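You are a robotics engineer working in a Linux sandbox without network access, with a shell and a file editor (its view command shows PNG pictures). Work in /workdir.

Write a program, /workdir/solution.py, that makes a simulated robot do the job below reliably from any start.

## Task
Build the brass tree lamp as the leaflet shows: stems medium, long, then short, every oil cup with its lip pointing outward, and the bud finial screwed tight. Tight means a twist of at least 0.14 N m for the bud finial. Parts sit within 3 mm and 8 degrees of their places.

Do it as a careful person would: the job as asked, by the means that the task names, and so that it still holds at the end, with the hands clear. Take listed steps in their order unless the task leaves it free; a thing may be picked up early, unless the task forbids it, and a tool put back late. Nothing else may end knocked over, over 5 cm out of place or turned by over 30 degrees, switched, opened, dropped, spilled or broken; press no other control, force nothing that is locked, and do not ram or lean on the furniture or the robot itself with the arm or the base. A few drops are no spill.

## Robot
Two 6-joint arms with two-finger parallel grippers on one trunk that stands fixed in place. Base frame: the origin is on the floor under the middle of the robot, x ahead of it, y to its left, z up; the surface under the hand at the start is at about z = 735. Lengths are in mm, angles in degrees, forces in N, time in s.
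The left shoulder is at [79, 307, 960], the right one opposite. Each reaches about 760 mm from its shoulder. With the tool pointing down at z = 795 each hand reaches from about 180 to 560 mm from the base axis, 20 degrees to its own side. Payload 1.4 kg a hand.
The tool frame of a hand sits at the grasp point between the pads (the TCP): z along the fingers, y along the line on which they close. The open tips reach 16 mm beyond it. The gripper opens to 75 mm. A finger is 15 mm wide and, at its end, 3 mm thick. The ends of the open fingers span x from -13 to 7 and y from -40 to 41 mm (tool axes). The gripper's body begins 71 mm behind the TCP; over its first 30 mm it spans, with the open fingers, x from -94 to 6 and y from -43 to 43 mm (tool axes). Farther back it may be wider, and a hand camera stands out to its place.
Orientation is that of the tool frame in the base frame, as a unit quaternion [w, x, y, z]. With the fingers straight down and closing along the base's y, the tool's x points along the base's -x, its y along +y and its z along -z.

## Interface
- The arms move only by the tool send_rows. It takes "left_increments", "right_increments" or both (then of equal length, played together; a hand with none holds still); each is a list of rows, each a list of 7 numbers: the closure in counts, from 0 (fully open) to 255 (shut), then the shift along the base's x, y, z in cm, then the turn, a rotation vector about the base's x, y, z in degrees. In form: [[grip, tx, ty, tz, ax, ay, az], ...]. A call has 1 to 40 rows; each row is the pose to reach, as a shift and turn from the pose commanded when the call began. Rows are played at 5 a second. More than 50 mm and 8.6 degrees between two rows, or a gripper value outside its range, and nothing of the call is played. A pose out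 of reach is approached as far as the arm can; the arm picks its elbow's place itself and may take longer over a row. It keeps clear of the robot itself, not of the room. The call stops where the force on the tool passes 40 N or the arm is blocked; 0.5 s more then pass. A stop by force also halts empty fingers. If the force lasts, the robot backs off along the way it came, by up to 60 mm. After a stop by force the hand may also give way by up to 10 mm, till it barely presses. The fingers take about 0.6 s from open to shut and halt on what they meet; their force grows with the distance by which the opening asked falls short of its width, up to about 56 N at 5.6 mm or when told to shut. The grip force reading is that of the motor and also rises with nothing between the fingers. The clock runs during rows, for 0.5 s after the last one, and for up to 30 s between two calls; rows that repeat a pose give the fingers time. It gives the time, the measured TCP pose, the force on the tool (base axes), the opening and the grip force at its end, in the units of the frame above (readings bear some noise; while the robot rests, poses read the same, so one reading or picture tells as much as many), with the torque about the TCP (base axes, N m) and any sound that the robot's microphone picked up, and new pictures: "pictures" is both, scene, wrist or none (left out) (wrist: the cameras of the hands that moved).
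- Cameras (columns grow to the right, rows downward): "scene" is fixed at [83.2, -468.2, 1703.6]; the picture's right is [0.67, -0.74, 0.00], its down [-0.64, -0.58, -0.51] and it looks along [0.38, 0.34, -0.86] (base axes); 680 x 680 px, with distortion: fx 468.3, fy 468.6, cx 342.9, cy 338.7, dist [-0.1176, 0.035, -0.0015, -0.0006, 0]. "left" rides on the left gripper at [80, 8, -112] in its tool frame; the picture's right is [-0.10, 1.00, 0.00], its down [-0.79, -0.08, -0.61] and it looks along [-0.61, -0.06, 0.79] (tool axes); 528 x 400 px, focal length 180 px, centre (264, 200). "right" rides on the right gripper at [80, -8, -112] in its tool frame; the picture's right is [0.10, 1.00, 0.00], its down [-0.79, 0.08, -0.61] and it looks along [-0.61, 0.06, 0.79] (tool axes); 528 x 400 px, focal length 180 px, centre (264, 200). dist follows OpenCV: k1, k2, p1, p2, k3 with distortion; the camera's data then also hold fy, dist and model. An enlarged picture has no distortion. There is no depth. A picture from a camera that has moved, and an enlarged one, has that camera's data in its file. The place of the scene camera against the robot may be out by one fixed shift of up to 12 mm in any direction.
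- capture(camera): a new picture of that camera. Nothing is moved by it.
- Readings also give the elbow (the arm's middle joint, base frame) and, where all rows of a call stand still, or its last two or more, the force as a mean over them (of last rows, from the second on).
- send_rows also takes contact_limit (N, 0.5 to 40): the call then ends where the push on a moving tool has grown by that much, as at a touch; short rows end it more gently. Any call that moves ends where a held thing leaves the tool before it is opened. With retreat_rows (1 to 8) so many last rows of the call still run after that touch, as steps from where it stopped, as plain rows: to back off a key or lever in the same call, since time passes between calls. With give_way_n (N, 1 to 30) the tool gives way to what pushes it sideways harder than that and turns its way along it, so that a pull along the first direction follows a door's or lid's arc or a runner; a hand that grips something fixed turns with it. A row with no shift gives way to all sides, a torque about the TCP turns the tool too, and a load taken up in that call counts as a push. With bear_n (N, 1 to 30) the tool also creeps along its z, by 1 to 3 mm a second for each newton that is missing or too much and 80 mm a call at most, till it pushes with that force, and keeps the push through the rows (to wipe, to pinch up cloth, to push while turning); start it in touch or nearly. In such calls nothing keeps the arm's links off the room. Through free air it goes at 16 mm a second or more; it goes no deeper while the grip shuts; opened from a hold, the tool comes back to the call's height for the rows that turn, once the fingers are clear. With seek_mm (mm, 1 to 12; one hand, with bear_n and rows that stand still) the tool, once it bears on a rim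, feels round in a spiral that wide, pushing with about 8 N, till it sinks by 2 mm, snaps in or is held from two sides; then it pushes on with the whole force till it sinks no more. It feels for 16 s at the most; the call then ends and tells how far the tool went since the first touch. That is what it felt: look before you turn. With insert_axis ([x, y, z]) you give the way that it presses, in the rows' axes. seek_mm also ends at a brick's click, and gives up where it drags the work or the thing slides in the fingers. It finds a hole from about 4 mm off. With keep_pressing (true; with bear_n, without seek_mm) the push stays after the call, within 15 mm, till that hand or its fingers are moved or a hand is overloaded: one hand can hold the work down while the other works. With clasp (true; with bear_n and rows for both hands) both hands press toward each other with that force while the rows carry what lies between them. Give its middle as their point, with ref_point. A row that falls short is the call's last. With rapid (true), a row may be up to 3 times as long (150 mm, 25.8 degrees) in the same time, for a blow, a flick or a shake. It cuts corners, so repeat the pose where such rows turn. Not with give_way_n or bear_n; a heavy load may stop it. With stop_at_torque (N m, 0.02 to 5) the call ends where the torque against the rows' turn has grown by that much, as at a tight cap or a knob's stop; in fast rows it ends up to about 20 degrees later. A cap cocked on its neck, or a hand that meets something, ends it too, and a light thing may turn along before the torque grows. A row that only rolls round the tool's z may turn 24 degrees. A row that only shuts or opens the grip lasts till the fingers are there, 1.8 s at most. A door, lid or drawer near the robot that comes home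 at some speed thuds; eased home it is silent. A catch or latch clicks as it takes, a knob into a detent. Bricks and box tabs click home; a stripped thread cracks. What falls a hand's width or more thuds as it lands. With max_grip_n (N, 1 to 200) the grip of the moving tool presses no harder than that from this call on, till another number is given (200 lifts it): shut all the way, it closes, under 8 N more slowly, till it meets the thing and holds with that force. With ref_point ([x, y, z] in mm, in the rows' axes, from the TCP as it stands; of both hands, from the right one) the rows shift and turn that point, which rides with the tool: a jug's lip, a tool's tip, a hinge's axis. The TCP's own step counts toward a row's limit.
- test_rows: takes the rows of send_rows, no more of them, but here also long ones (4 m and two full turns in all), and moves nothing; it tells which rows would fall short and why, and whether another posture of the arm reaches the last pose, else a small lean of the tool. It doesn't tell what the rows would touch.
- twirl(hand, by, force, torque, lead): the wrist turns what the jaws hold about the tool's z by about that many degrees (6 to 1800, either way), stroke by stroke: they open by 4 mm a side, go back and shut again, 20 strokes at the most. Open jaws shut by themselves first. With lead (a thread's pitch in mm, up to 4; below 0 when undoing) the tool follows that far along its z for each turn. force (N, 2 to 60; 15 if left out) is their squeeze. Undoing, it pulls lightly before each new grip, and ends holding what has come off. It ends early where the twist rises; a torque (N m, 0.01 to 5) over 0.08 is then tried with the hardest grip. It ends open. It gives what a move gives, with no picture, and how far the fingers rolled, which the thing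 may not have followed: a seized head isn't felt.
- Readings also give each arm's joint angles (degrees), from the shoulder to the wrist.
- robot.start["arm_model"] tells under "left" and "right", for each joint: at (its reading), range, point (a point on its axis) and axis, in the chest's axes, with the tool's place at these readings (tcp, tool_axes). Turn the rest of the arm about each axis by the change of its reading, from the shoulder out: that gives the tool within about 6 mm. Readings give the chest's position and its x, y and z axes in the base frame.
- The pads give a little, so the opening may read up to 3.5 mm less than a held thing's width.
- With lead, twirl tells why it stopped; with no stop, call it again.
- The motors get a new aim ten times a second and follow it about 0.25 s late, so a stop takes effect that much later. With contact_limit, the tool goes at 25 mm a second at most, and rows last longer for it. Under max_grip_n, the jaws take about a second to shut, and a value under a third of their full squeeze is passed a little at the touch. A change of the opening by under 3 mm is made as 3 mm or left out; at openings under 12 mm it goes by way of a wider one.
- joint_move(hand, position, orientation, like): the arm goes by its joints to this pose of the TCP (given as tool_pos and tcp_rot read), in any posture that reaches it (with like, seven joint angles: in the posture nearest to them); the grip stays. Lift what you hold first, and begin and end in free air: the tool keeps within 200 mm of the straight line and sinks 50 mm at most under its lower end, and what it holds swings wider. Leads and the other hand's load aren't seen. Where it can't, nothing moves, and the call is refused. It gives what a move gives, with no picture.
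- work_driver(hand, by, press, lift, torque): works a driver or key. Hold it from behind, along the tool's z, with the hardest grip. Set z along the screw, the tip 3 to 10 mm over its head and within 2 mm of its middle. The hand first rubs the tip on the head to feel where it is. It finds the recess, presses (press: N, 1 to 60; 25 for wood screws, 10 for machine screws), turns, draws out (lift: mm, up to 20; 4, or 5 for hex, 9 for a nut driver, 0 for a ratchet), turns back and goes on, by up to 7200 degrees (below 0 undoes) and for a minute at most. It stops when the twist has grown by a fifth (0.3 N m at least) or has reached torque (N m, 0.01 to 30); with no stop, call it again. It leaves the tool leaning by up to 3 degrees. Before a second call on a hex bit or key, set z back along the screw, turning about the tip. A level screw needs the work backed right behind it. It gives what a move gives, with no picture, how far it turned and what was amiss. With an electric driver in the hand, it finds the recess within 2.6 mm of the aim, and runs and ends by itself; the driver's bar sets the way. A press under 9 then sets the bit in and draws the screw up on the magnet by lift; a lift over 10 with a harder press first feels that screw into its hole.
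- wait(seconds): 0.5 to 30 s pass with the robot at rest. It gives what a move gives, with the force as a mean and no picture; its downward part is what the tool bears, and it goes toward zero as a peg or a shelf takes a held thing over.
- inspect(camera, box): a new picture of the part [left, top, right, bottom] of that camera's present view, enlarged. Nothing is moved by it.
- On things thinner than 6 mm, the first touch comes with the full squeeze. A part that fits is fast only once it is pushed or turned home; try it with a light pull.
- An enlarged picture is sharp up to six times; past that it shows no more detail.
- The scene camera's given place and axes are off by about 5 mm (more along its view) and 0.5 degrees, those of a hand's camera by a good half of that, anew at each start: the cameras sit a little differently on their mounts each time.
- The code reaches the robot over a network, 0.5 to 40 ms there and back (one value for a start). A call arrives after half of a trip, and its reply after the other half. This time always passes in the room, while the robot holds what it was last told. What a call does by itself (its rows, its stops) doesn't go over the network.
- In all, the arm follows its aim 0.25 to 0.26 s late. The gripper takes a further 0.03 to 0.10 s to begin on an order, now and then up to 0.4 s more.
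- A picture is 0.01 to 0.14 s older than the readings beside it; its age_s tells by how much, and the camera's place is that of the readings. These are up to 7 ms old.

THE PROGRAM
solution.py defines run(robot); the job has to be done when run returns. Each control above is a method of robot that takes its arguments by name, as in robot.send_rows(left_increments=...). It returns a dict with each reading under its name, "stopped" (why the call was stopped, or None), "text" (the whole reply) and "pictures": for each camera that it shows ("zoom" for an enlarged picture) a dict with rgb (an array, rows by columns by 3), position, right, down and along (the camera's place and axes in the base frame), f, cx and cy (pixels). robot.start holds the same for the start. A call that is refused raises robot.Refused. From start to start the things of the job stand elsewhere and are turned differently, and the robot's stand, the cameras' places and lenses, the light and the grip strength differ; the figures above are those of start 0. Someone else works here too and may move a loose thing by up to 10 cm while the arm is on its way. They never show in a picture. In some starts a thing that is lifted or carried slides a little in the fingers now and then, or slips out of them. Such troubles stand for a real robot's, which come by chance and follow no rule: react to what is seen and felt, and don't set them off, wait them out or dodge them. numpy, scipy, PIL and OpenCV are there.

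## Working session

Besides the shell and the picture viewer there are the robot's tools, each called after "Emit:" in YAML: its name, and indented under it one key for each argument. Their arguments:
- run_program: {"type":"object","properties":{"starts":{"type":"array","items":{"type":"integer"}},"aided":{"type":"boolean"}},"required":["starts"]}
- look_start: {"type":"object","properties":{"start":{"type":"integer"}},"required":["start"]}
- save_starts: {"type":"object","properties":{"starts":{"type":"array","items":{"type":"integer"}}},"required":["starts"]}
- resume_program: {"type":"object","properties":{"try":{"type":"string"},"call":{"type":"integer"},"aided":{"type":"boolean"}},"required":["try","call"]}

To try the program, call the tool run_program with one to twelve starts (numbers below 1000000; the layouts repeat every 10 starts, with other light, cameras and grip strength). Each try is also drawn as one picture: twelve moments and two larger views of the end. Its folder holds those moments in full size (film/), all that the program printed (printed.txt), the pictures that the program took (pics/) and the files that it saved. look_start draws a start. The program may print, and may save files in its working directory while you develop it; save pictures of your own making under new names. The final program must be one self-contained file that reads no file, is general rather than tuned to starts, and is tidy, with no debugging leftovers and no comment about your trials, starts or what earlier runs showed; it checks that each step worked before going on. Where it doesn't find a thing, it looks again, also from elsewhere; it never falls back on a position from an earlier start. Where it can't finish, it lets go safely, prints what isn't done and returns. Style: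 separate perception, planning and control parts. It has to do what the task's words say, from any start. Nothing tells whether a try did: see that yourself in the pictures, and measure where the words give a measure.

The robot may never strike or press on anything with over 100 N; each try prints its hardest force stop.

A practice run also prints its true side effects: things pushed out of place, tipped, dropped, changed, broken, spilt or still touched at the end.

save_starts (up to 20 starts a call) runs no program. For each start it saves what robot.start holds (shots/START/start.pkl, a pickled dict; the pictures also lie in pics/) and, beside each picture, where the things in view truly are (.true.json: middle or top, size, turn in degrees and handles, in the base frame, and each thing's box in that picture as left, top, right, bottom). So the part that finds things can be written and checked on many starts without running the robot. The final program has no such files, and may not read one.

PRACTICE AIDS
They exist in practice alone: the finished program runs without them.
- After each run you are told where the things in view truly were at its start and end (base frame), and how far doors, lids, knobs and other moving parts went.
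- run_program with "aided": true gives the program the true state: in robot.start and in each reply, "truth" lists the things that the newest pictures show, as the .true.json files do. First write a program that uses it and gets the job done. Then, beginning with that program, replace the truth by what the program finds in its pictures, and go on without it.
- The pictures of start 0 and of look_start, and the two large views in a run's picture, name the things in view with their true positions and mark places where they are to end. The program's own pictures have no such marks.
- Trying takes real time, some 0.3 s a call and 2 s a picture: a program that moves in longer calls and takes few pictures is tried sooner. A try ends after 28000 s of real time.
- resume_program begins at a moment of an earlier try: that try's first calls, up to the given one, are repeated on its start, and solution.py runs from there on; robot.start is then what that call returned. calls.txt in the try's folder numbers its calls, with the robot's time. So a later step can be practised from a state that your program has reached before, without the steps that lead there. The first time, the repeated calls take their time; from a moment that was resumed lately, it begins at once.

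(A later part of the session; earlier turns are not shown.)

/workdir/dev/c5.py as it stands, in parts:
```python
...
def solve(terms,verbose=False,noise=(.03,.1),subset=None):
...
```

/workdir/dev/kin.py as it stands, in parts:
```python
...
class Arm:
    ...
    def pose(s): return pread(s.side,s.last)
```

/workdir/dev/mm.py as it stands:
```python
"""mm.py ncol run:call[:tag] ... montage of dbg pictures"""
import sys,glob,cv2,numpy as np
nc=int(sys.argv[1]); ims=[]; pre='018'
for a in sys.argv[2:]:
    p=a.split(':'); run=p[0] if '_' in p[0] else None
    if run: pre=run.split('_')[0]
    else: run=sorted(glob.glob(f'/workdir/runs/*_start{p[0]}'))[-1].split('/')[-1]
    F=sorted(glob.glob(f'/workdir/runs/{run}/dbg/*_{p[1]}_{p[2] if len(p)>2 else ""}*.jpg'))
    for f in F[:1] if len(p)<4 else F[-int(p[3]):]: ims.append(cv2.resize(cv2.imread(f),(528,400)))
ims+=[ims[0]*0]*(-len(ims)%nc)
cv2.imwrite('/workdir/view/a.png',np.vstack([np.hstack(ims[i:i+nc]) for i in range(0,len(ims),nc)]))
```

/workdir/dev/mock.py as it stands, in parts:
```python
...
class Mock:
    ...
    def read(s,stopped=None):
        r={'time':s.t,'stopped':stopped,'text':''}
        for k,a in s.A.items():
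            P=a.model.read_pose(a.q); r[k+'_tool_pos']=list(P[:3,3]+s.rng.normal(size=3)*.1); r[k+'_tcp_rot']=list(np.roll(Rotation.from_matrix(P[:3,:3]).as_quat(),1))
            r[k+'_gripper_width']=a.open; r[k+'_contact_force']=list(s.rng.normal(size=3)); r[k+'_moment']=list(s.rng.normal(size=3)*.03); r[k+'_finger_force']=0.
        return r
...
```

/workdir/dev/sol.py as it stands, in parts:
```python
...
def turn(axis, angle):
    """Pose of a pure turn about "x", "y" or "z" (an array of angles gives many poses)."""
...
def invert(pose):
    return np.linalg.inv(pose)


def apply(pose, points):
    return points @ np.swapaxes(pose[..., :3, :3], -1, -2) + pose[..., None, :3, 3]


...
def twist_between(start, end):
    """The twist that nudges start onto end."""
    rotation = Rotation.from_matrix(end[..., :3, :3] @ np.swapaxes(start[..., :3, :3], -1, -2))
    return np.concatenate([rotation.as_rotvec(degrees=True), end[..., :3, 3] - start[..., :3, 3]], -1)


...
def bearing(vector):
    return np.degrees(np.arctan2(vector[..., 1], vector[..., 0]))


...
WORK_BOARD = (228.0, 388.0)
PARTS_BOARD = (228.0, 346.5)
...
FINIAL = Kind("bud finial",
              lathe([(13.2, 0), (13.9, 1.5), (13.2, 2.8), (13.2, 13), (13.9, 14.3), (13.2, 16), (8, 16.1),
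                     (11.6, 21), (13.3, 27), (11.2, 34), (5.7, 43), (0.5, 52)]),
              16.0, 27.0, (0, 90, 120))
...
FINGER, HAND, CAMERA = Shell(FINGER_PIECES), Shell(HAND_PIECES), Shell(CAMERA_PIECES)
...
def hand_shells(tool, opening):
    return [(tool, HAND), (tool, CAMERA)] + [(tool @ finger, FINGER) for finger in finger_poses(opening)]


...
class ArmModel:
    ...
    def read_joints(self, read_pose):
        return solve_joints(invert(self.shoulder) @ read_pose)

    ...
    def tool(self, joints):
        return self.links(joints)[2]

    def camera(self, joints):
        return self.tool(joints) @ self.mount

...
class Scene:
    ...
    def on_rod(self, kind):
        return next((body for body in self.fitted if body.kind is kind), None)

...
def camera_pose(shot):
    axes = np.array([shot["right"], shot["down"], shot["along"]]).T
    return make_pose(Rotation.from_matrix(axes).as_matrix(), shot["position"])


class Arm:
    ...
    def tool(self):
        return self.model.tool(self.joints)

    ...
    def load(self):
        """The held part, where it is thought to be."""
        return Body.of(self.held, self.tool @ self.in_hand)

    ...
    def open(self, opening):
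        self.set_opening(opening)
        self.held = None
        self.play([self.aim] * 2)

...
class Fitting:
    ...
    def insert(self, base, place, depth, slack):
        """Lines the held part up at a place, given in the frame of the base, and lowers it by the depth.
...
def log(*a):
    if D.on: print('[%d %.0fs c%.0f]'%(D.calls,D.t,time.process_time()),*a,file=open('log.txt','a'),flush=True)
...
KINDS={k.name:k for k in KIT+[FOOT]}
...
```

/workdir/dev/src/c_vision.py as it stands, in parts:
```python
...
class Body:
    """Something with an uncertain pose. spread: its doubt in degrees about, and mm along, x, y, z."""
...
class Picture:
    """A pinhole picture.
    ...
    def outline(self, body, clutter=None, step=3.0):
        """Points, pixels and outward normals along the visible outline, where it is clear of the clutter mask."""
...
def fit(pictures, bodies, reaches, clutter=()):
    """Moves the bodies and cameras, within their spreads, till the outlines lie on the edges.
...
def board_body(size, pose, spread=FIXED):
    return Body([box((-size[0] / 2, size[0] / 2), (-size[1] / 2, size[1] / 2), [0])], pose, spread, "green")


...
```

```bash
cd /workdir; cat > dev/fa.py <<'E'
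import sys,pickle,glob,os,re
sys.path.insert(0,'dev')
from sol import *
from tw import load
class R: start={}
def ck(path):
    class U(pickle.Unpickler):
        def persistent_load(s,i): return KINDS[i[1:]] if i[0]=='K' else None if i=='R' else globals()[i[1:]]
    return U(open(path,'rb')).load()
for run in sys.argv[1:]:
    C=load(run); L=open(f'runs/{run}/log.txt').read().split('\n'); print('==',run)
    ns=[int(l[1:].split()[0]) for l in L if 'CKPT stroke' in l]
    for n in ns[:int(os.environ.get('N',9))]:
        A=ck(f'runs/{run}/ck/{n}.pkl'); b=A.builder; fin=A.scene.on_rod(FINIAL)
        b.reply=C[n][2]; T0=b.tool; l0=twist_between(b.commanded,b.read_pose); b.reply=C[n+1][2]; T1=b.tool
        M=T1@invert(T0); ang=bearing(M[:3,0])
        g0=np.r_[fin.pose[:2,3],fin.pose[2,3]+16]
        g1=apply(M,g0[None])[0]
        Rz=turn('z',ang)[:2,:2]
        c=g0[:2]+np.linalg.solve(np.eye(2)-Rz,(g1-g0)[:2])
        tr={t['name']:t for t in C[n][2]['truth']}
        print(n,'ang %.0f'%ang,'finial',fin.pose[:3,3],'felt',c-fin.pose[:2,3],'dz %.1f'%(g1-g0)[2],'foot',A.scene.foot.pose[:2,3]-fin.pose[:2,3],'lag0',l0[3:],'true',np.array(tr['bud finial']['centre']) if 'bud finial' in tr else '', 'az %.0f'%(bearing(T0[:3,1])-90))
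E
python3 dev/fa.py 019_start43 019_start42 019_start47 019_start48 019_start49 2>&1 | cut -c1-170; python3 dev/mm.py 3 43:664 43:670 43:676 2>&1 | tail -1
```

```text
== 019_start43
666 ang -165 finial [ 476.23 -309.79  974.25] felt [-2.38  1.02] dz -0.5 foot [-4.26 -5.04] lag0 [-0.26  0.12 -2.12] true [ 478. -310. 1001.] az 85
672 ang -160 finial [ 476.54 -309.57  974.2 ] felt [-2.67  0.82] dz -0.8 foot [-4.58 -5.26] lag0 [-0.36 -0.01 -2.2 ] true [ 479. -310. 1000.] az 83
678 ang -161 finial [ 476.9  -308.91  972.75] felt [-2.91  0.46] dz -1.4 foot [-4.93 -5.92] lag0 [-0.54 -0.47 -1.64] true [ 479. -310. 1000.] az 83
684 ang -164 finial [ 477.71 -307.6   971.71] felt [-3.48  0.15] dz -0.8 foot [-5.75 -7.23] lag0 [-1.19 -0.35 -2.2 ] true [ 479. -310.  999.] az 86
690 ang -166 finial [ 477.38 -308.07  971.79] felt [-2.98  0.22] dz -0.9 foot [-5.42 -6.75] lag0 [-0.37 -0.15 -1.88] true [ 479. -310.  998.] az 86
696 ang -167 finial [ 477.29 -308.45  970.42] felt [-3.    0.15] dz -0.7 foot [-5.32 -6.37] lag0 [-0.58 -0.16 -1.91] true [ 479. -310.  998.] az 86
702 ang -167 finial [ 477.85 -307.65  968.69] felt [-3.34  0.37] dz -0.3 foot [-5.89 -7.18] lag0 [-0.77 -0.48 -2.88] true [ 479. -310.  997.] az 86
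708 ang -173 finial [ 476.57 -309.51  969.29] felt [-2.17  0.73] dz -0.0 foot [-4.61 -5.31] lag0 [ 0.02  0.27 -1.55] true [ 479. -309.  997.] az 89
714 ang -171 finial [ 476.52 -306.57  970.67] felt [-1.38 -0.56] dz -0.9 foot [-4.55 -8.26] lag0 [ 0.5  -0.89 -1.72] true [ 479. -309.  996.] az 89
== 019_start42
720 ang -149 finial [ 482.07 -311.68  974.15] felt [0.14 1.03] dz -0.7 foot [-0.41  1.46] lag0 [ 0.19  0.58 -0.56] true [ 478. -310. 1001.] az 71
726 ang -149 finial [ 481.89 -311.98  973.88] felt [0.23 1.28] dz -0.4 foot [-0.23  1.76] lag0 [-0.02  0.36 -0.06] true [ 478. -310. 1000.] az 70
732 ang -149 finial [ 482.02 -311.38  972.92] felt [0.23 0.66] dz -0.1 foot [-0.36  1.16] lag0 [-0.03 -0.22 -0.48] true [ 478. -310. 1000.] az 70
738 ang -149 finial [ 482.1  -311.45  972.6 ] felt [0.21 0.86] dz 0.2 foot [-0.44  1.22] lag0 [ 0.27  0.74 -0.28] true [ 478. -310.  999.] az 70
744 ang -149 finial [ 481.94 -312.53  972.28] felt [0.1  1.61] dz -0.4 foot [-0.27  2.31] lag0 [-0.21  0.   -0.78] true [ 478. -310.  999.] az 70
750 ang -149 finial [ 482.   -311.3   971.28] felt [0.21 0.88] dz -0.5 foot [-0.34  1.08] lag0 [0.18 0.4  0.57] true [ 478. -310.  998.] az 70
756 ang -149 finial [ 481.99 -311.54  970.7 ] felt [-0.02  0.59] dz -0.5 foot [-0.33  1.32] lag0 [ 0.06  0.15 -0.18] true [ 478. -310.  998.] az 70
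762 ang -149 finial [ 481.65 -312.01  970.37] felt [0.47 0.6 ] dz -0.6 foot [0.02 1.78] lag0 [ 0.29 -0.29 -0.05] true [ 478. -310.  997.] az 70
768 ang -149 finial [ 481.89 -312.36  970.  ] felt [-0.02  1.4 ] dz -0.5 foot [-0.23  2.14] lag0 [0.03 0.94 0.32] true [ 478. -310.  997.] az 70
== 019_start47
942 ang -150 finial [ 477.76 -263.44  973.89] felt [-0.42  1.05] dz -0.9 foot [-1.02  2.85] lag0 [-0.19  0.4  -0.18] true [ 477. -260. 1001.] az 80
948 ang -149 finial [ 477.72 -263.56  973.46] felt [-0.45  1.15] dz -0.8 foot [-0.98  2.97] lag0 [-0.01  0.6   0.15] true [ 477. -260. 1001.] az 80
954 ang -149 finial [ 478.02 -262.65  972.41] felt [-1.01  0.58] dz -1.0 foot [-1.29  2.06] lag0 [-0.71 -0.3   0.21] true [ 477. -260. 1000.] az 80
960 ang -150 finial [ 478.09 -263.38  972.14] felt [-0.73  1.35] dz -0.5 foot [-1.35  2.79] lag0 [-0.49  0.43 -0.72] true [ 477. -260. 1000.] az 80
966 ang -150 finial [ 477.36 -263.86  971.59] felt [0.06 1.1 ] dz -0.7 foot [-0.62  3.27] lag0 [ 0.23 -0.   -1.07] true [ 477. -260.  999.] az 80
972 ang -149 finial [ 477.98 -263.04  970.56] felt [-0.69  0.45] dz -1.0 foot [-1.24  2.45] lag0 [-0.47 -0.52  0.36] true [ 477. -260.  998.] az 80
978 ang -150 finial [ 477.96 -263.15  970.72] felt [-0.69  0.72] dz -1.0 foot [-1.22  2.56] lag0 [-0.27  0.5   0.39] true [ 477. -260.  998.] az 80
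984 ang -149 finial [ 477.49 -264.04  970.4 ] felt [-0.11  1.14] dz -0.5 foot [-0.75  3.45] lag0 [-0.01 -0.02  0.11] true [ 477. -260.  997.] az 80
990 ang -149 finial [ 477.61 -263.9   968.98] felt [-0.05  0.97] dz -0.8 foot [-0.87  3.31] lag0 [ 0.18 -0.07  0.14] true [ 477. -260.  997.] az 80
== 019_start48
756 ang -143 finial [ 471.22 -158.05  973.88] felt [0.22 0.84] dz -0.5 foot [-1.82  2.96] lag0 [-0.35  0.96 -1.08] true [ 478. -160. 1001.] az -266
762 ang -143 finial [ 470.93 -158.43  973.14] felt [0.11 1.18] dz -0.3 foot [-1.52  3.34] lag0 [-0.45  0.75  0.2 ] true [ 478. -160. 1000.] az -266
768 ang -143 finial [ 471.31 -158.58  972.66] felt [-0.11  0.95] dz -0.5 foot [-1.9   3.49] lag0 [-0.62  0.92 -0.82] true [ 478. -160. 1000.] az -266
774 ang -146 finial [ 471.09 -158.63  972.63] felt [-0.06  1.17] dz -0.5 foot [-1.68  3.54] lag0 [-0.38  1.36  0.23] true [ 478. -160.  999.] az -266
780 ang -146 finial [ 470.86 -158.75  972.06] felt [0.11 1.39] dz 0.3 foot [-1.45  3.66] lag0 [-0.24  0.86 -0.8 ] true [ 478. -161.  999.] az -266
786 ang -146 finial [ 470.86 -158.38  971.53] felt [0.02 0.78] dz -0.6 foot [-1.45  3.29] lag0 [-0.56  0.4   0.13] true [ 478. -161.  998.] az -266
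792 ang -147 finial [ 470.67 -157.12  970.77] felt [0.12 0.84] dz -0.2 foot [-1.26  2.03] lag0 [-0.25  0.66 -0.59] true [ 478. -161.  998.] az -266
798 ang -146 finial [ 470.75 -157.67  970.06] felt [-0.09  1.24] dz -0.5 foot [-1.35  2.58] lag0 [-0.53  1.08 -0.41] true [ 478. -161.  997.] az -266
804 ang -146 finial [ 470.9  -158.46  969.96] felt [0.25 0.89] dz -0.5 foot [-1.49  3.37] lag0 [-0.12  0.78  0.39] true [ 478. -161.  997.] az -266
== 019_start49
803 ang -158 finial [ 470.77 -257.72  974.18] felt [-0.24  1.29] dz -1.1 foot [-0.77 -0.8 ] lag0 [ 0.    0.17 -0.14] true [ 478. -260. 1001.] az 90
809 ang -158 finial [ 471.2  -257.36  974.08] felt [-0.72  0.64] dz -1.0 foot [-1.19 -1.17] lag0 [-0.56  0.33  0.86] true [ 478. -260. 1000.] az 90
815 ang -159 finial [ 471.06 -257.11  972.67] felt [-0.32  0.39] dz -0.3 foot [-1.05 -1.41] lag0 [-0.25 -0.12  0.58] true [ 478. -260. 1000.] az 90
821 ang -158 finial [ 471.18 -257.97  972.83] felt [-0.45  0.73] dz -0.9 foot [-1.18 -0.56] lag0 [-0.31 -0.06  0.22] true [ 478. -260.  999.] az 90
827 ang -159 finial [ 471.07 -257.11  971.8 ] felt [-0.38  0.32] dz -1.1 foot [-1.06 -1.42] lag0 [-0.36 -0.12  1.04] true [ 478. -260.  999.] az 90
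833 ang -158 finial [ 471.41 -258.13  971.54] felt [-0.73  0.91] dz -0.5 foot [-1.4 -0.4] lag0 [-0.42  0.03 -0.79] true [ 478. -260.  998.] az -270
839 ang -159 finial [ 471.09 -258.44  970.09] felt [-0.35  1.01] dz -0.2 foot [-1.08 -0.09] lag0 [-0.17 -0.08  0.06] true [ 478. -260.  998.] az 90
845 ang -158 finial [ 471.2  -258.47  970.62] felt [-0.36  0.84] dz -1.0 foot [-1.2  -0.06] lag0 [-0.37 -0.03  0.83] true [ 478. -260.  997.] az 90
851 ang -158 finial [ 471.14 -258.33  969.46] felt [-0.47  0.92] dz -0.6 foot [-1.14 -0.2 ] lag0 [-0.13 -0.18  0.79] true [ 478. -260.  997.] az 90
```

View /workdir/view/a.png

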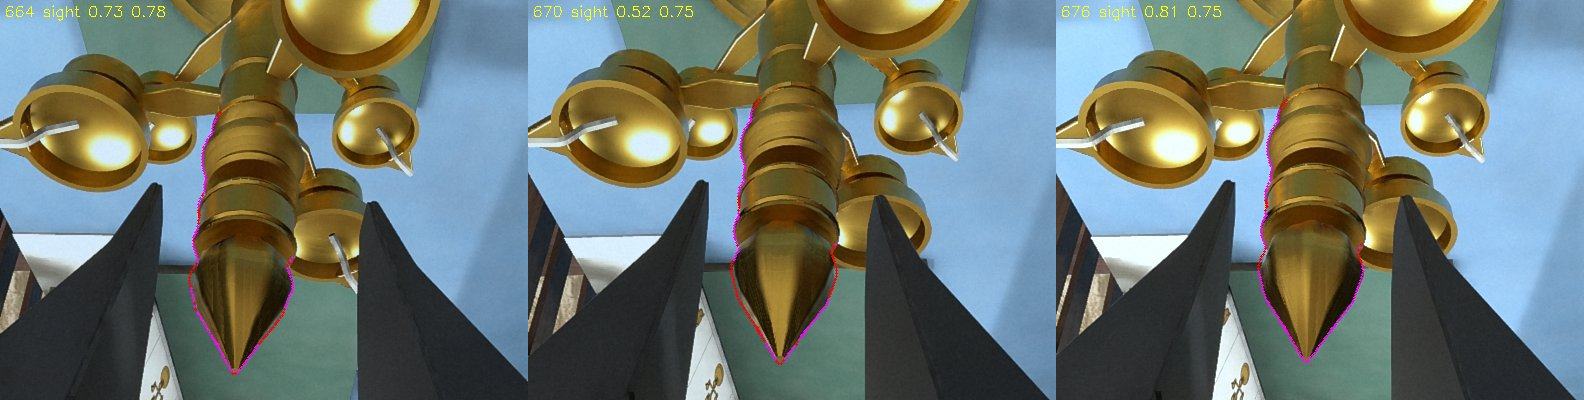

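```bash
cd /workdir; sed -n 343,368p runs/019_start43/log.txt | cut -c1-170; grep -n "find_mount" runs/019_start43/log.txt; sed -n '/^\[65[3-9]/p;/^\[66[0-9]/p;/^\[71[5-9]/p' runs/019_start43/moves.txt | cut -c1-190
```

```text
[617 784s c77] ==== CKPT fitting the bud finial
[619 787s c77]   fit learn_posture [0.86 0.76 0.89] [ 0.12  0.44  0.11 -0.07 -6.59  5.14]
[622 789s c77]   fit learn_posture [0.91 0.61 0.71] [ 0.13 -0.07 -0.44 -2.4  -6.95  0.73]
[623 789s c78]   found bud finial [ 410.76 -103.59  760.69] tilt 0 yaw -0 match 0.93
[625 791s c78]   fit learn_posture [0.91 0.73 0.88] [-0.03  0.4  -0.08 -0.22 -4.46  3.49]
[628 793s c78]   fit learn_posture [0.38 0.78 0.68] [ 0.02  0.17  0.17 -3.09  2.14  3.56]
[629 793s c78]   found bud finial [ 410.48 -103.83  760.65] tilt 0 yaw -0 match 0.68
[629 793s c78] MOVE bud finial(410,-104 t0) r c8 a=45 wp=45 az=60 -> goal
[631 796s c78]   fit learn_posture [0.32 0.8  0.  ] [ 0.06 -0.05 -0.    1.51  5.13 -0.96]
[632 796s c78] look bud finial 0.71 [0.05 0.2  0.   0.87 4.02 0.31]
[632 796s c78] STRAY [636.49 -42.55 755.  ] area 422 cut 4.8 scale 0.59
[634 798s c78] look bud finial 0.73 [ 0.09  0.22  0.   -2.24 -2.48  0.18]
[637 803s c79] gripped bud finial width 26.5 of 27.0 [-0.1  -0.24  0.24 -0.07  0.22 -1.56]
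[639 805s c79] in hand bud finial 0.71 [-0.22 -0.7   0.22  0.47 -0.24 -0.22] width 26.5
[641 809s c79] in hand bud finial 0.77 [ 0.09  2.09 -0.11  2.02  0.08 -2.78] width 26.5
[645 816s c79] sight 0.86 0.88 [-0.19 -0.71 -1.04 -1.23 -0.34  1.85]
[645 816s c79] line up [-0.01  0.77 -0.01  0.5   4.12 -2.51] base [-0.52  0.1  -0.2   2.33  1.92  1.72]
[648 817s c79] sight 0.84 0.80 [-0.62 -0.55 -0.38 -0.32  0.1   0.21]
[648 817s c79] line up [-0.25  0.9  -0.01 -0.46  0.62 -1.58] base [-0.48  0.06 -0.37  2.59  2.51  1.37]
[650 820s c79] inserted 16.8 of 16.9
[650 820s c79] entered F [-1.3 -1.2  2.9] M [ 0.14  0.09 -0.01] lag [-0.21  1.26  0.04 -4.1  -0.55 -4.04]
[653 826s c79] first stroke -75.0 84.0
[656 834s c79] seated F [0.5 0.9 5.5] M [0.06 0.17 0.02] lag [-0.02 -0.22  0.17 -0.4  -0.1  -0.  ]
[660 837s c80] CHECK bud finial 0.83 0.78 [ 0.28  0.37 -0.9  -1.5   2.36  1.62] base [-0.01 -0.06  0.09  1.77  3.22  0.52]
[660 837s c80] ==== CKPT tightening the finial
[666 848s c80] grip 0.73 0.78 [ 4.26  5.04 -0.45] gap 4.3 z 974.2 w 25.4
2:[2 2s c1]   fit find_mount [0.92] [ 0.   -0.03  0.11 -0.26  0.17  0.33]
3:[4 5s c1]   fit find_mount [0.9] [ 0.2   0.01 -0.16 -0.26  0.21  0.1 ]
[653 826s] r 2 lag [-0.16  1.    0.19 -4.12 -0.75 -3.14] F [-0.2  0.   3.9] M [ 0.12  0.12 -0.02] w 26.5 q [ -1.  -3. 113.  20.   2.   2.]  
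[654 829s] r 13 lag [-0.2   0.71 -0.89  0.39 -1.2  -3.91] F [-2.1  1.  -3.7] M [ 0.1   0.14 -0.22] w 26.6 q [-16.  29.  68.  82. -48. -96.]  
[655 833s] r 17 lag [ 0.12  1.05  0.44 -5.89  0.78 -3.  ] F [-4.7 -0.5  1. ] M [0.23 0.02 0.08] w 26.5 q [  8.   5. 102.  35.  31.  38.]  
[656 834s] r 3 lag [-0.02 -0.22  0.17 -0.4  -0.1  -0.  ] F [0.5 0.9 5.5] M [0.06 0.17 0.02] w 26.5 q [  8.   5. 103.  34.  31.  38.]  
[658 835s] r 2 lag [-0.02 -0.22  0.17 -0.9  -0.2  -1.5 ] F [-0.5  0.6  0.3] M [-0.01  0.04  0.  ] w 42.5 q [  8.   5. 103.  34.  31.  38.]  
[659 837s] r 5 lag [-0.13  0.42  0.44 -0.14  0.35 -3.29] F [-1.9 -1.3 -1.9] M [ 0.02 -0.04  0.01] w 42.5 q [14.  0. 99. 47. 34. 43.]  
[661 840s] r 13 lag [ 0.19 -0.57 -0.19  0.03 -0.72 -1.36] F [-5.1  0.4 -3.3] M [-0.03 -0.03  0.03] w 54.5 q [-3. 31. 49. 83. -2. -3.]  
[662 842s] r 5 lag [ 0.27  0.12  0.06 -1.24 -0.04 -2.47] F [ 3.3 -0.6  1.4] M [ 0.01  0.03 -0.04] w 54.5 q [-3. 27. 66. 71. -3. -3.]  
[663 844s] r 12 lag [ 0.04 -0.03  0.32 -0.52 -0.18 -1.61] F [-3.9  0.8 -2.5] M [ 0.   -0.01 -0.03] w 54.5 q [ -3.  30.  61.  84. -14. -87.]  
[665 846s] r 3 lag [-0.02 -0.21  0.26 -0.16 -0.08 -0.82] F [-2.5 -0.1 -2.5] M [ 0.01 -0.03  0.02] w 54.5 q [ -2.  31.  59.  84. -14. -86.]  
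[666 848s] r 3 lag [ 0.05 -0.32  0.41 -0.26  0.12 -2.12] F [ 4.8 -0.8  3.4] M [ 0.19  0.55 -0.01] w 25.4 q [ -2.  30.  60.  84. -14. -87.]  
[667 854s] r 23 lag [ 0.28  0.51  3.5  -4.89  1.46 -1.9 ] F [-5.7  0.2  1.4] M [-0.1  -0.94  0.  ] w 25.4 q [-3. 32. 58. 84.  9. 77.] {'stop_at_torque': 0.15} 
[668 856s] r 2 lag [ 0.35 -0.46  0.9   1.11  1.06 -1.5 ] F [-2.9  0.2 -1.1] M [ 0.03 -0.02  0.02] w 44.5 q [-3. 32. 57. 84. 10. 80.]  
[669 861s] r 23 lag [-0.17  0.03 -0.02 -0.46 -0.44 -1.68] F [-3.8  0.8 -2.5] M [-0.04 -0.03 -0.02] w 44.5 q [ -2.  31.  60.  83. -14. -83.]  
[715 979s] r 24 lag [-0.44  0.46  2.8  -3.51 -0.36 -1.99] F [-17.8  -0.1   0. ] M [-0.04 -0.84 -0.02] w 26.1 q [-2. 32. 58. 84. 10. 81.] {'stop_at_torque': 0.15} 
[716 980s] r 2 lag [-0.27 -0.13  0.74 -0.91  0.34 -1.69] F [ 0.8 -0.5  0.9] M [0.01 0.03 0.01] w 44.1 q [-2. 32. 58. 84. 10. 83.]  
[717 985s] r 23 lag [-0.03  0.07  0.22 -0.38  0.15 -1.66] F [ 5.5 -0.2  2.2] M [-0.05  0.    0.02] w 44.1 q [ -2.  31.  61.  83. -14. -86.]  
[719 991s] r 22 lag [-0.32 -0.09  0.2  -0.78  0.66 -1.35] F [ 1.3 -1.1  2.2] M [-0.06  0.05  0.01] w 44.1 q [-25. -16.  96.  65.   0.  -0.]  
```

```bash
cd /workdir; grep -n "learn_posture\|SETBACK\|find_foot\|measure_board" runs/019_start43/log.txt | sed 's/fit learn_posture//' | cut -d: -f2- | cut -c1-100 | awk 'NR<=12 || NR>30' | head -70
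```

```text
[6 7s c1]   fit measure_board [0.91] [-2.28  4.05  0.04  1.83  1.05  2.07]
[8 10s c1]    [0.9] [-0.6   4.64 -0.9  37.16  5.29  3.69]
[10 13s c1]    [0.86] [-0.18  0.7   1.68  0.46 -1.92  0.95]
[13 23s c4]    [0.91] [  0.6   -1.35   2.21 -12.72 -10.69  -3.37]
[15 26s c5]    [0.9] [  0.08  -0.45   2.25  -5.69 -12.08   0.52]
[17 28s c5]    [0.93] [  0.2   -0.48   1.65  -4.13 -12.43  -1.06]
[19 33s c5]    [0.85] [-0.28 -0.02 -1.17 -0.22  6.18 -2.24]
[21 35s c5]   fit find_foot [0.92]
[22 35s c5]   fit find_foot [0.78]
[24 39s c6]   fit measure_board [0.91 0.  ] [-0.13  0.19 -0.    0.    0.   -0.95]
[27 46s c6]    [0.47 0.9  0.93] [-0.65  2.45  0.19 21.32  3.88 -1.2 ]
[29 49s c6]    [0.71 0.85 0.  ] [-0.43 -1.02 -0.19 -7.74  1.32 -5.93]
[193 275s c44]    [0.82 0.95 0.79] [ 0.7  -0.02 -0.19  2.38  2.79  2.16]
[206 294s c44]    [0.   0.95 0.  ] [-0.09 -0.14  0.16  3.4   6.5   1.1 ]
[240 329s c49]    [0.89 0.94 0.93] [-0.05  0.37  0.07  1.28  2.59 -0.62]
[250 341s c49]    [0.75 0.95 0.84] [ 0.46  0.18 -0.2   1.09  3.01  2.78]
[263 358s c50]    [0.   0.93 0.  ] [-0.19 -0.27  0.23  1.67  3.98  1.13]
[294 395s c53]    [0.82 0.95 0.92] [-0.25 -0.17  0.34  0.17 -1.31 -0.07]
[304 407s c54]    [0.   0.98 0.  ] [ 0.12 -0.11 -0.06  0.31  0.51 -0.96]
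[317 428s c55]    [0.   0.97 0.  ] [-0.65 -0.54  0.06 -3.36  7.17 -1.86]
[348 463s c57]    [0.95 0.   0.  ] [ 0.2  -0.08 -0.18  0.52 -0.22  0.99]
[379 496s c58]    [0.96 0.   0.86] [-0.03 -0.46 -0.03  1.86  1.93 -0.76]
[417 541s c62]    [0.48 0.97 0.83] [-0.85 -0.21  0.09  1.3   2.97 -1.61]
[427 556s c64]    [0.42 0.97 0.79] [ 0.7   1.09 -0.57  4.36  1.25  4.3 ]
[440 572s c64]    [0.36 0.96 0.  ] [-0.35 -0.35 -0.1  -0.75  8.93 -1.29]
[471 607s c67]    [0.91 0.65 0.84] [-0.27 -0.56 -0.08 -0.25 -3.03  1.38]
[481 618s c68]    [0.95 0.94 0.91] [  0.56  -0.01  -0.16  -0.92 -11.08   3.81]
[495 636s c68]    [0.   0.94 0.  ] [-0.59 -0.42 -0.04 -0.44  5.99 -1.63]
[523 672s c71]    [0.   0.93 0.  ] [-0.03  0.14  0.31 -2.17 -0.61 -0.89]
[533 685s c71]    [0.95 0.93 0.9 ] [ 0.5  -0.04 -0.26 -0.59 -9.56  2.41]
[547 704s c72]    [0.   0.95 0.  ] [-0.55 -0.43  0.12 -0.17  6.07 -0.91]
[581 741s c75]    [0.95 0.   0.  ] [ 0.21 -0.03  0.06  1.27  1.15  0.64]
[616 784s c77]    [0.53 0.76 0.87] [-0.17  0.85 -0.38 -4.22 -0.78  5.93]
[617 784s c77] SETBACK the bud finial is not where it was 
[619 787s c77]    [0.86 0.76 0.89] [ 0.12  0.44  0.11 -0.07 -6.59  5.14]
[622 789s c77]    [0.91 0.61 0.71] [ 0.13 -0.07 -0.44 -2.4  -6.95  0.73]
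[625 791s c78]    [0.91 0.73 0.88] [-0.03  0.4  -0.08 -0.22 -4.46  3.49]
[628 793s c78]    [0.38 0.78 0.68] [ 0.02  0.17  0.17 -3.09  2.14  3.56]
[631 796s c78]    [0.32 0.8  0.  ] [ 0.06 -0.05 -0.    1.51  5.13 -0.96]
[718 985s c81] SETBACK the finial is not to be seen on the rod 
[718 985s c81] SETBACK a pose is out of reach 
[718 985s c81] SETBACK a pose is out of reach 
[718 985s c81] SETBACK a pose is out of reach 
[718 985s c81] SETBACK a pose is out of reach 
[718 985s c81] SETBACK a pose is out of reach 
[718 985s c81] SETBACK a pose is out of reach 
[718 985s c81] SETBACK a pose is out of reach 
[718 985s c81] SETBACK a pose is out of reach 
[718 985s c81] SETBACK a pose is out of reach 
[718 985s c81] SETBACK a pose is out of reach 
```

```bash
cd /workdir; cat > dev/bo.py <<'E'
import sys,pickle,glob,os,re
sys.path.insert(0,'dev')
from sol import *
from tw import load
def ck(path):
    class U(pickle.Unpickler):
        def persistent_load(s,i): return KINDS[i[1:]] if i[0]=='K' else None if i=='R' else globals()[i[1:]]
    return U(open(path,'rb')).load()
if __name__=='__main__':
  for run in sys.argv[1:]:
    ns=sorted(int(os.path.basename(p)[:-4]) for p in glob.glob(f'runs/{run}/ck/*.pkl'))
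    A=ck(f'runs/{run}/ck/{ns[1]}.pkl'); B=ck(f'runs/{run}/ck/{ns[-1]}.pkl'); s=A.scene
    rel=invert(s.work_board.pose)@s.parts_board.pose
    L=[l for l in open(f'runs/{run}/log.txt') if 'fit learn_posture' in l and int(l[1:].split()[0])>ns[1]]
    R=np.array([[float(x) for x in re.findall(r'-?\d+\.\d*',l.split('] [')[-1])] for l in L])
    print(run[4:],'work',s.work_board.pose[:2,3],'%.1f'%bearing(s.work_board.pose[:3,0]),'rel',rel[:2,3],'%.2f'%bearing(rel[:3,0]),'rms',np.sqrt((R**2).mean(0)))
    print('     err',B.builder.model.errors.round(1))
E
python3 dev/bo.py $(cd runs; ls -d 018* 019*) 2>&1 | cut -c1-150; python3 - <<'E'
import json
for s in (3,2,7): print([(t['name'],t.get('centre'),t.get('yaw')) for t in json.load(open(f'/workdir/shots/{s}/pics/000_scene.true.json')) if 'oard' in t['name'] or 'foot' in t['name'] or 'mat' in t['name']])
E
```

```text
start30 work [ 483.13 -331.98] -1.1 rel [ -0.84 558.77] -0.15 rms [0.21 0.2  0.19 1.26 1.48 1.2 ]
     err [ 0.1 -0.9 -0.2 -8.5  7.5 -1.9 -0.2  0.8  0.1 -1.2  1.6 -1.4 -0.1 -0.  -0.  -1.2  0.2 -2.1]
start31 work [ 484.04 -225.87] -0.3 rel [-18.92 562.25] -0.43 rms [0.32 0.24 0.18 1.35 1.88 2.  ]
     err [ 0.  -0.7 -0.1 -1.1  8.1  0.1 -0.1  1.1 -0.   0.6  0.6 -0.4  0.1 -0.  -0.  -0.5  0.3 -1.8]
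start33 work [ 481.75 -381.43] 1.2 rel [ -0.65 568.86] -0.17 rms [0.26 0.3  0.24 2.21 3.41 2.26]
     err [ 0.3 -0.5  0.9  6.7 -7.5 -5.5  0.9  1.3 -1.4  5.   2.   0.8 -0.1 -0.1  0.1 -0.6 -1.1 -1.3]
start34 work [ 483.5 -330.8] 1.5 rel [  2.25 563.07] -0.61 rms [0.4  0.32 0.25 1.88 3.66 2.19]
     err [  0.1  -0.3   0.8   2.1 -10.3  -1.2   0.8   0.9  -0.4   1.8   0.3   1.2   0.2   0.1   0.1  -0.8  -0.7  -2.3]
start36 work [ 487.44 -330.41] 0.9 rel [  1.59 560.44] -0.38 rms [0.22 0.48 0.25 1.73 1.91 2.22]
     err [  0.   -0.4   0.3  -8.6 -10.   -3.3   0.3   0.6  -0.5  -1.5  -1.2   0.3   0.   -0.1  -0.   -0.6   0.5  -3.6]
start38 work [ 487.09 -225.79] 4.0 rel [ -4.29 556.17] 3.04 rms [0.24 0.33 0.24 1.83 1.79 1.7 ]
     err [ -0.   -0.5   2.3  -2.2 -24.9  -6.    2.3   0.8  -1.2  -0.7   2.3   4.2   0.   -0.4   0.   -0.4   0.8  -3.9]
start42 work [ 487.02 -381.56] -2.0 rel [  1.86 564.15] -0.08 rms [0.39 0.28 0.25 1.76 3.03 2.49]
     err [-0.  -0.5 -1.1 -8.9 17.7  5.3 -1.1  1.3 -0.3 -3.   0.  -2.2  0.  -0.2 -0.   0.7 -0.1 -0.6]
start43 work [ 480.71 -382.83] 1.1 rel [  3.44 568.9 ] -0.33 rms [0.41 0.39 0.25 2.21 4.77 2.87]
     err [ 0.2 -0.4  0.7  5.8 -2.8  1.5  0.7  1.5 -0.3  3.5  2.1  0.7 -0.1  0.1  0.2 -1.3 -2.8  0.7]
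start45 work [ 484.14 -280.46] 1.9 rel [  4.05 559.11] -0.43 rms [0.16 0.15 0.16 0.78 1.36 0.83]
     err [ -0.   -0.5   0.8  -1.4 -13.   -6.6   0.9   0.9  -1.3   1.3   0.2   1.2  -0.1   0.1   0.1  -0.5  -0.7  -1.4]
start47 work [ 485.46 -332.27] -0.3 rel [  0.97 557.7 ] -0.44 rms [0.22 0.2  0.22 1.28 1.55 1.1 ]
     err [ 0.  -0.5  0.1 -4.6  3.2 -1.4  0.1  0.5  0.2 -1.1  1.8 -0.8  0.  -0.2  0.  -0.2 -0.4 -2.7]
start48 work [ 482.81 -224.64] 3.6 rel [ -9.04 557.85] 2.82 rms [0.28 0.2  0.17 1.77 1.55 1.31]
     err [  0.1  -0.4   2.2  -7.2 -23.9  -1.2   2.2   1.   -0.8  -1.4   2.3   4.2  -0.1  -0.1   0.   -0.    0.7  -2.6]
start49 work [ 483.83 -325.73] 5.0 rel [  1.15 559.13] -0.21 rms [0.31 0.3  0.25 1.31 1.67 1.57]
     err [  0.2  -0.6   2.5   0.8 -36.4  -0.1   2.5   1.1  -0.2   1.1  -0.4   4.9   0.2   0.    0.1  -0.1  -0.2  -1.9]Traceback (most recent call last):
  File "<stdin>", line 2, in <module>
TypeError: string indices must be integers, not 'str'
```

```bash
cd /workdir; ls runs/019_start43/pics | head -8; cat runs/019_start43/pics/$(ls runs/019_start43/pics | grep json | sed -n 5p); ls cases/019_start43 | sed 's/[0-9]*_//' | sort | uniq -c; cat dev/ev8.py | head -30
```

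```text
000_left.json
000_left.png
000_right.json
000_right.png
000_scene.json
000_scene.png
002_zoom.json
002_zoom.png
{"position": [244.9, 268.1, 1027.1], "right": [0.0992, 0.9949, -0.0176], "down": [0.8966, -0.0817, 0.4354], "along": [0.4316, -0.059, -0.9001], "f": 513.8, "cx": 264.0, "cy": 171.4, "age_s": 0.11}      1 lookin_hand_102.pkl
      1 lookin_hand_107.pkl
      1 lookin_hand_124.pkl
      1 lookin_hand_126.pkl
      1 lookin_hand_159.pkl
      1 lookin_hand_161.pkl
      1 lookin_hand_190.pkl
      1 lookin_hand_195.pkl
      1 lookin_hand_213.pkl
      1 lookin_hand_215.pkl
      1 lookin_hand_247.pkl
      1 lookin_hand_252.pkl
      1 lookin_hand_270.pkl
      1 lookin_hand_272.pkl
      1 lookin_hand_301.pkl
      1 lookin_hand_306.pkl
      1 lookin_hand_324.pkl
      1 lookin_hand_326.pkl
      1 lookin_hand_355.pkl
      1 lookin_hand_357.pkl
      1 lookin_hand_386.pkl
      1 lookin_hand_389.pkl
      1 lookin_hand_424.pkl
      1 lookin_hand_429.pkl
      1 lookin_hand_447.pkl
      1 lookin_hand_449.pkl
      1 lookin_hand_478.pkl
      1 lookin_hand_483.pkl
      1 lookin_hand_502.pkl
      1 lookin_hand_504.pkl
      1 lookin_hand_530.pkl
      1 lookin_hand_535.pkl
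      1 lookin_hand_554.pkl
      1 lookin_hand_556.pkl
      1 lookin_hand_588.pkl
      1 lookin_hand_590.pkl
      1 lookin_hand_638.pkl
      1 lookin_hand_640.pkl
      1 lookin_hand_70.pkl
      1 lookin_hand_72.pkl
      1 sees114.pkl
      1 sees117.pkl
      1 sees119.pkl
      1 sees152.pkl
      1 sees154.pkl
      1 sees183.pkl
      1 sees185.pkl
      1 sees202.pkl
      1 sees206.pkl
      1 sees208.pkl
      1 sees240.pkl
      1 sees242.pkl
      1 sees259.pkl
      1 sees263.pkl
      1 sees265.pkl
      1 sees294.pkl
      1 sees296.pkl
      1 sees313.pkl
      1 sees317.pkl
      1 sees319.pkl
      1 sees348.pkl
      1 sees350.pkl
      1 sees379.pkl
      1 sees381.pkl
      1 sees417.pkl
      1 sees419.pkl
      1 sees436.pkl
      1 sees440.pkl
      1 sees442.pkl
      1 sees471.pkl
      1 sees473.pkl
      1 sees491.pkl
      1 sees495.pkl
      1 sees497.pkl
      1 sees523.pkl
      1 sees525.pkl
      1 sees543.pkl
      1 sees547.pkl
      1 sees549.pkl
      1 sees581.pkl
      1 sees583.pkl
      1 sees616.pkl
      1 sees63.pkl
      1 sees631.pkl
      1 sees633.pkl
      1 sees65.pkl
      1 sees95.pkl
      1 sees97.pkl
      1 sight129.pkl
      1 sight132.pkl
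      1 sight135.pkl
      1 sight147.pkl
      1 sight164.pkl
      1 sight167.pkl
      1 sight170.pkl
      1 sight179.pkl
      1 sight218.pkl
      1 sight221.pkl
      1 sight224.pkl
      1 sight227.pkl
      1 sight236.pkl
      1 sight275.pkl
      1 sight278.pkl
      1 sight281.pkl
      1 sight290.pkl
      1 sight329.pkl
      1 sight332.pkl
      1 sight335.pkl
      1 sight344.pkl
      1 sight360.pkl
      1 sight363.pkl
      1 sight375.pkl
      1 sight392.pkl
      1 sight395.pkl
      1 sight398.pkl
      1 sight401.pkl
      1 sight413.pkl
      1 sight452.pkl
      1 sight455.pkl
      1 sight458.pkl
      1 sight467.pkl
      1 sight507.pkl
      1 sight510.pkl
      1 sight519.pkl
      1 sight559.pkl
      1 sight562.pkl
      1 sight565.pkl
      1 sight568.pkl
      1 sight577.pkl
      1 sight593.pkl
      1 sight596.pkl
      1 sight599.pkl
      1 sight611.pkl
      1 sight643.pkl
      1 sight646.pkl
      1 sight659.pkl
      1 sight663.pkl
      1 sight669.pkl
      1 sight675.pkl
      1 sight681.pkl
      1 sight687.pkl
      1 sight693.pkl
      1 sight699.pkl
      1 sight705.pkl
      1 sight711.pkl
      1 sight717.pkl
      1 sight75.pkl
      1 sight78.pkl
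      1 sight89.pkl
"""ev8.py runs: identification in the recorded surveys against truth"""
from ev5 import *
def survey_pictures(run):
    R=Replay('/workdir/runs/'+run); ck=sorted(int(os.path.basename(f)[:-4]) for f in glob.glob(f'/workdir/runs/{run}/ck/*.pkl'))[1]
    class U(pickle.Unpickler):
        def persistent_load(s,i): return KINDS[i[1:]] if i[0]=='K' else R if i=='R' else globals()[i[1:]]
    A=U(open(f'/workdir/runs/{run}/ck/{ck}.pkl','rb')).load(); shop=A.shop; shop.scene.loose=[]
    first=[int(l[1:].split()[0]) for l in open(f'/workdir/runs/{run}/log.txt') if 'measure_board' in l][-1]; G={'left':[],'right':[]}
    for n in range(first+1,ck+1):
        if R.names[n-1]=='inspect':
            R.seek(n-1); side=[k for k in R.C[max(k for k in R.C if k<n)][2] if k.endswith('increments')][0].split('_')[0]
            for arm in shop.arms: arm.reply=R.start
            G[side].append(shop.picture(shop.builder if side=='right' else shop.helper,ring(50,0,4)))
    T={}
    for n in sorted(R.C):
        if n<=ck:
            for t in R.C[n][3]['truth']:
                if t['name'] in NAMES and t['name']!='lamp foot': T[t['name'],tuple(np.round(t['centre']))]=t
    return A,R,G,list(T.values())
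if __name__=='__main__':
    exec(os.environ.get('X',''),sys.modules['ld'].__dict__); M=[]
    old=ld.explain_blob; got=[]
    ld.explain_blob=lambda *a:(got.append((a[1],old(*a))),got[-1][1])[1]
    for run in sys.argv[1:]:
        A,R,G,T=survey_pictures(run); W=true_frame(A,R); got.clear(); t0=time.time()
        A.shop.identify(G["left"],G["right"])
        near=lambda p:min(T,key=lambda t:norm(np.array(t['centre'][:2])-apply(W,p[None])[0][:2]))
        for blob,B in got:
            t=near(B[0].middle if B else blob.spot); k=NAMES[t['name']]; d=norm(np.array(t['centre'][:2])-apply(W,blob.spot[None])[0][:2])
            ok=lambda b:b.kind is k and abs(min(tilt_of(b.pose),180-tilt_of(b.pose) if k.reversible else 999)-min(t['tilt'],180-t['tilt']))<20
```

```bash
cd /workdir; cat > dev/bo2.py <<'E'
from bo import *
import json
from PIL import Image
for run in sys.argv[1:]:
    ns=sorted(int(os.path.basename(p)[:-4]) for p in glob.glob(f'runs/{run}/ck/*.pkl'))
    A=ck(f'runs/{run}/ck/{ns[1]}.pkl'); s=A.scene; rel0=invert(s.work_board.pose)@s.parts_board.pose; out=[]
    for f in sorted(glob.glob(f'runs/{run}/pics/*_left.json')+glob.glob(f'runs/{run}/pics/*_right.json')):
        n=int(os.path.basename(f).split('_')[0])
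        if n<25 or n>330: continue
        arm=A.shop.builder if 'right' in f else A.shop.helper; sh=json.load(open(f))
        joints=arm.model.read_joints(camera_pose(sh)@invert(arm.read_mount))
        hand=[i for i in hand_shells(arm.model.tool(joints),50) if i[1] is not CAMERA]
        p=Picture(np.array(Image.open(f[:-4]+'png').convert('RGB')),sh['f'],(sh['cx']-.5,sh['cy']-.5),Body([],arm.model.camera(joints),(.6,)*3+(4,)*3),hand,[],s.ledges)
        w=board_body(WORK_BOARD,s.work_board.pose); b=board_body(PARTS_BOARD,s.parts_board.pose,(0,0,2,10,10,0))
        if min(len(p.outline(x)[0]) for x in (w,b))<50: continue
        fit([p],[w,b],(8,6,4,3,2,2),s.lamp+s.loose)
        r=invert(w.pose)@b.pose
        if min(w.match,b.match)>.6: out.append('%d%s(%.1f %.1f %.2f|%.1f)'%(n,arm.side[0],*r[:2,3],bearing(r[:3,0]),np.sqrt(b.covariance[4,4])))
    print(run[4:],rel0[:2,3],'%.2f'%bearing(rel0[:3,0]),' '.join(out[:5]))
E
python3 dev/bo2.py 018_start33 018_start34 018_start38 019_start42 019_start43 019_start45 019_start47 019_start49 2>&1 | cut -c1-220
```

```text
start33 [ -0.65 568.86] -0.17 33l(3.2 558.0 -0.51|1.2) 38l(2.0 562.2 -0.29|2.0) 41l(1.1 560.8 -0.34|1.7) 43l(-0.4 560.4 -0.68|1.5) 48l(1.1 557.6 -0.10|1.2)
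start34 [  2.25 563.07] -0.61 33l(3.0 557.0 -0.79|1.1) 38l(2.8 559.0 -0.37|1.9) 40l(2.1 557.9 -0.49|1.5) 42l(0.5 558.5 -0.57|1.5) 47l(3.5 557.0 -0.37|1.0)
start38 [ -4.29 556.17] 3.04 34l(-4.0 555.0 2.53|1.2) 39l(-7.1 556.3 2.69|2.3) 41l(-6.0 555.6 2.49|2.4) 44l(-4.6 554.5 2.68|1.3) 49l(-5.4 555.0 2.71|1.0)
start42 [  1.86 564.15] -0.08 25r(0.0 556.3 -0.07|1.6) 34l(2.9 557.1 -0.41|1.3) 39l(1.9 559.0 -0.35|1.9) 41l(1.7 559.0 -0.39|1.5) 43l(0.9 558.9 -0.62|1.5)
start43 [  3.44 568.9 ] -0.33 33l(4.8 558.3 -0.85|1.2) 38l(2.8 561.5 -0.41|2.0) 41l(3.6 561.3 -0.66|1.7) 43l(1.6 561.0 -0.94|1.5) 48l(2.8 557.6 -0.27|1.1)
start45 [  4.05 559.11] -0.43 33l(3.4 556.0 -0.48|1.1) 38l(6.7 556.9 -0.02|2.0) 40l(2.9 556.6 -0.34|1.4) 42l(2.8 556.9 -0.51|1.5) 47l(3.7 555.9 -0.51|1.0)
start47 [  0.97 557.7 ] -0.44 33l(2.9 555.6 -0.36|1.1) 38l(1.6 557.1 -0.22|2.1) 40l(0.8 556.0 -0.09|1.5) 42l(0.9 556.3 -0.25|1.5) 47l(1.4 555.9 -0.25|1.1)
start49 [  1.15 559.13] -0.21 33l(2.1 555.7 -0.38|1.2) 38l(4.6 558.0 -0.02|2.5) 40l(1.2 557.6 -0.16|1.6) 42l(1.3 556.8 -0.33|1.3) 47l(2.2 556.3 -0.29|1.1)
```

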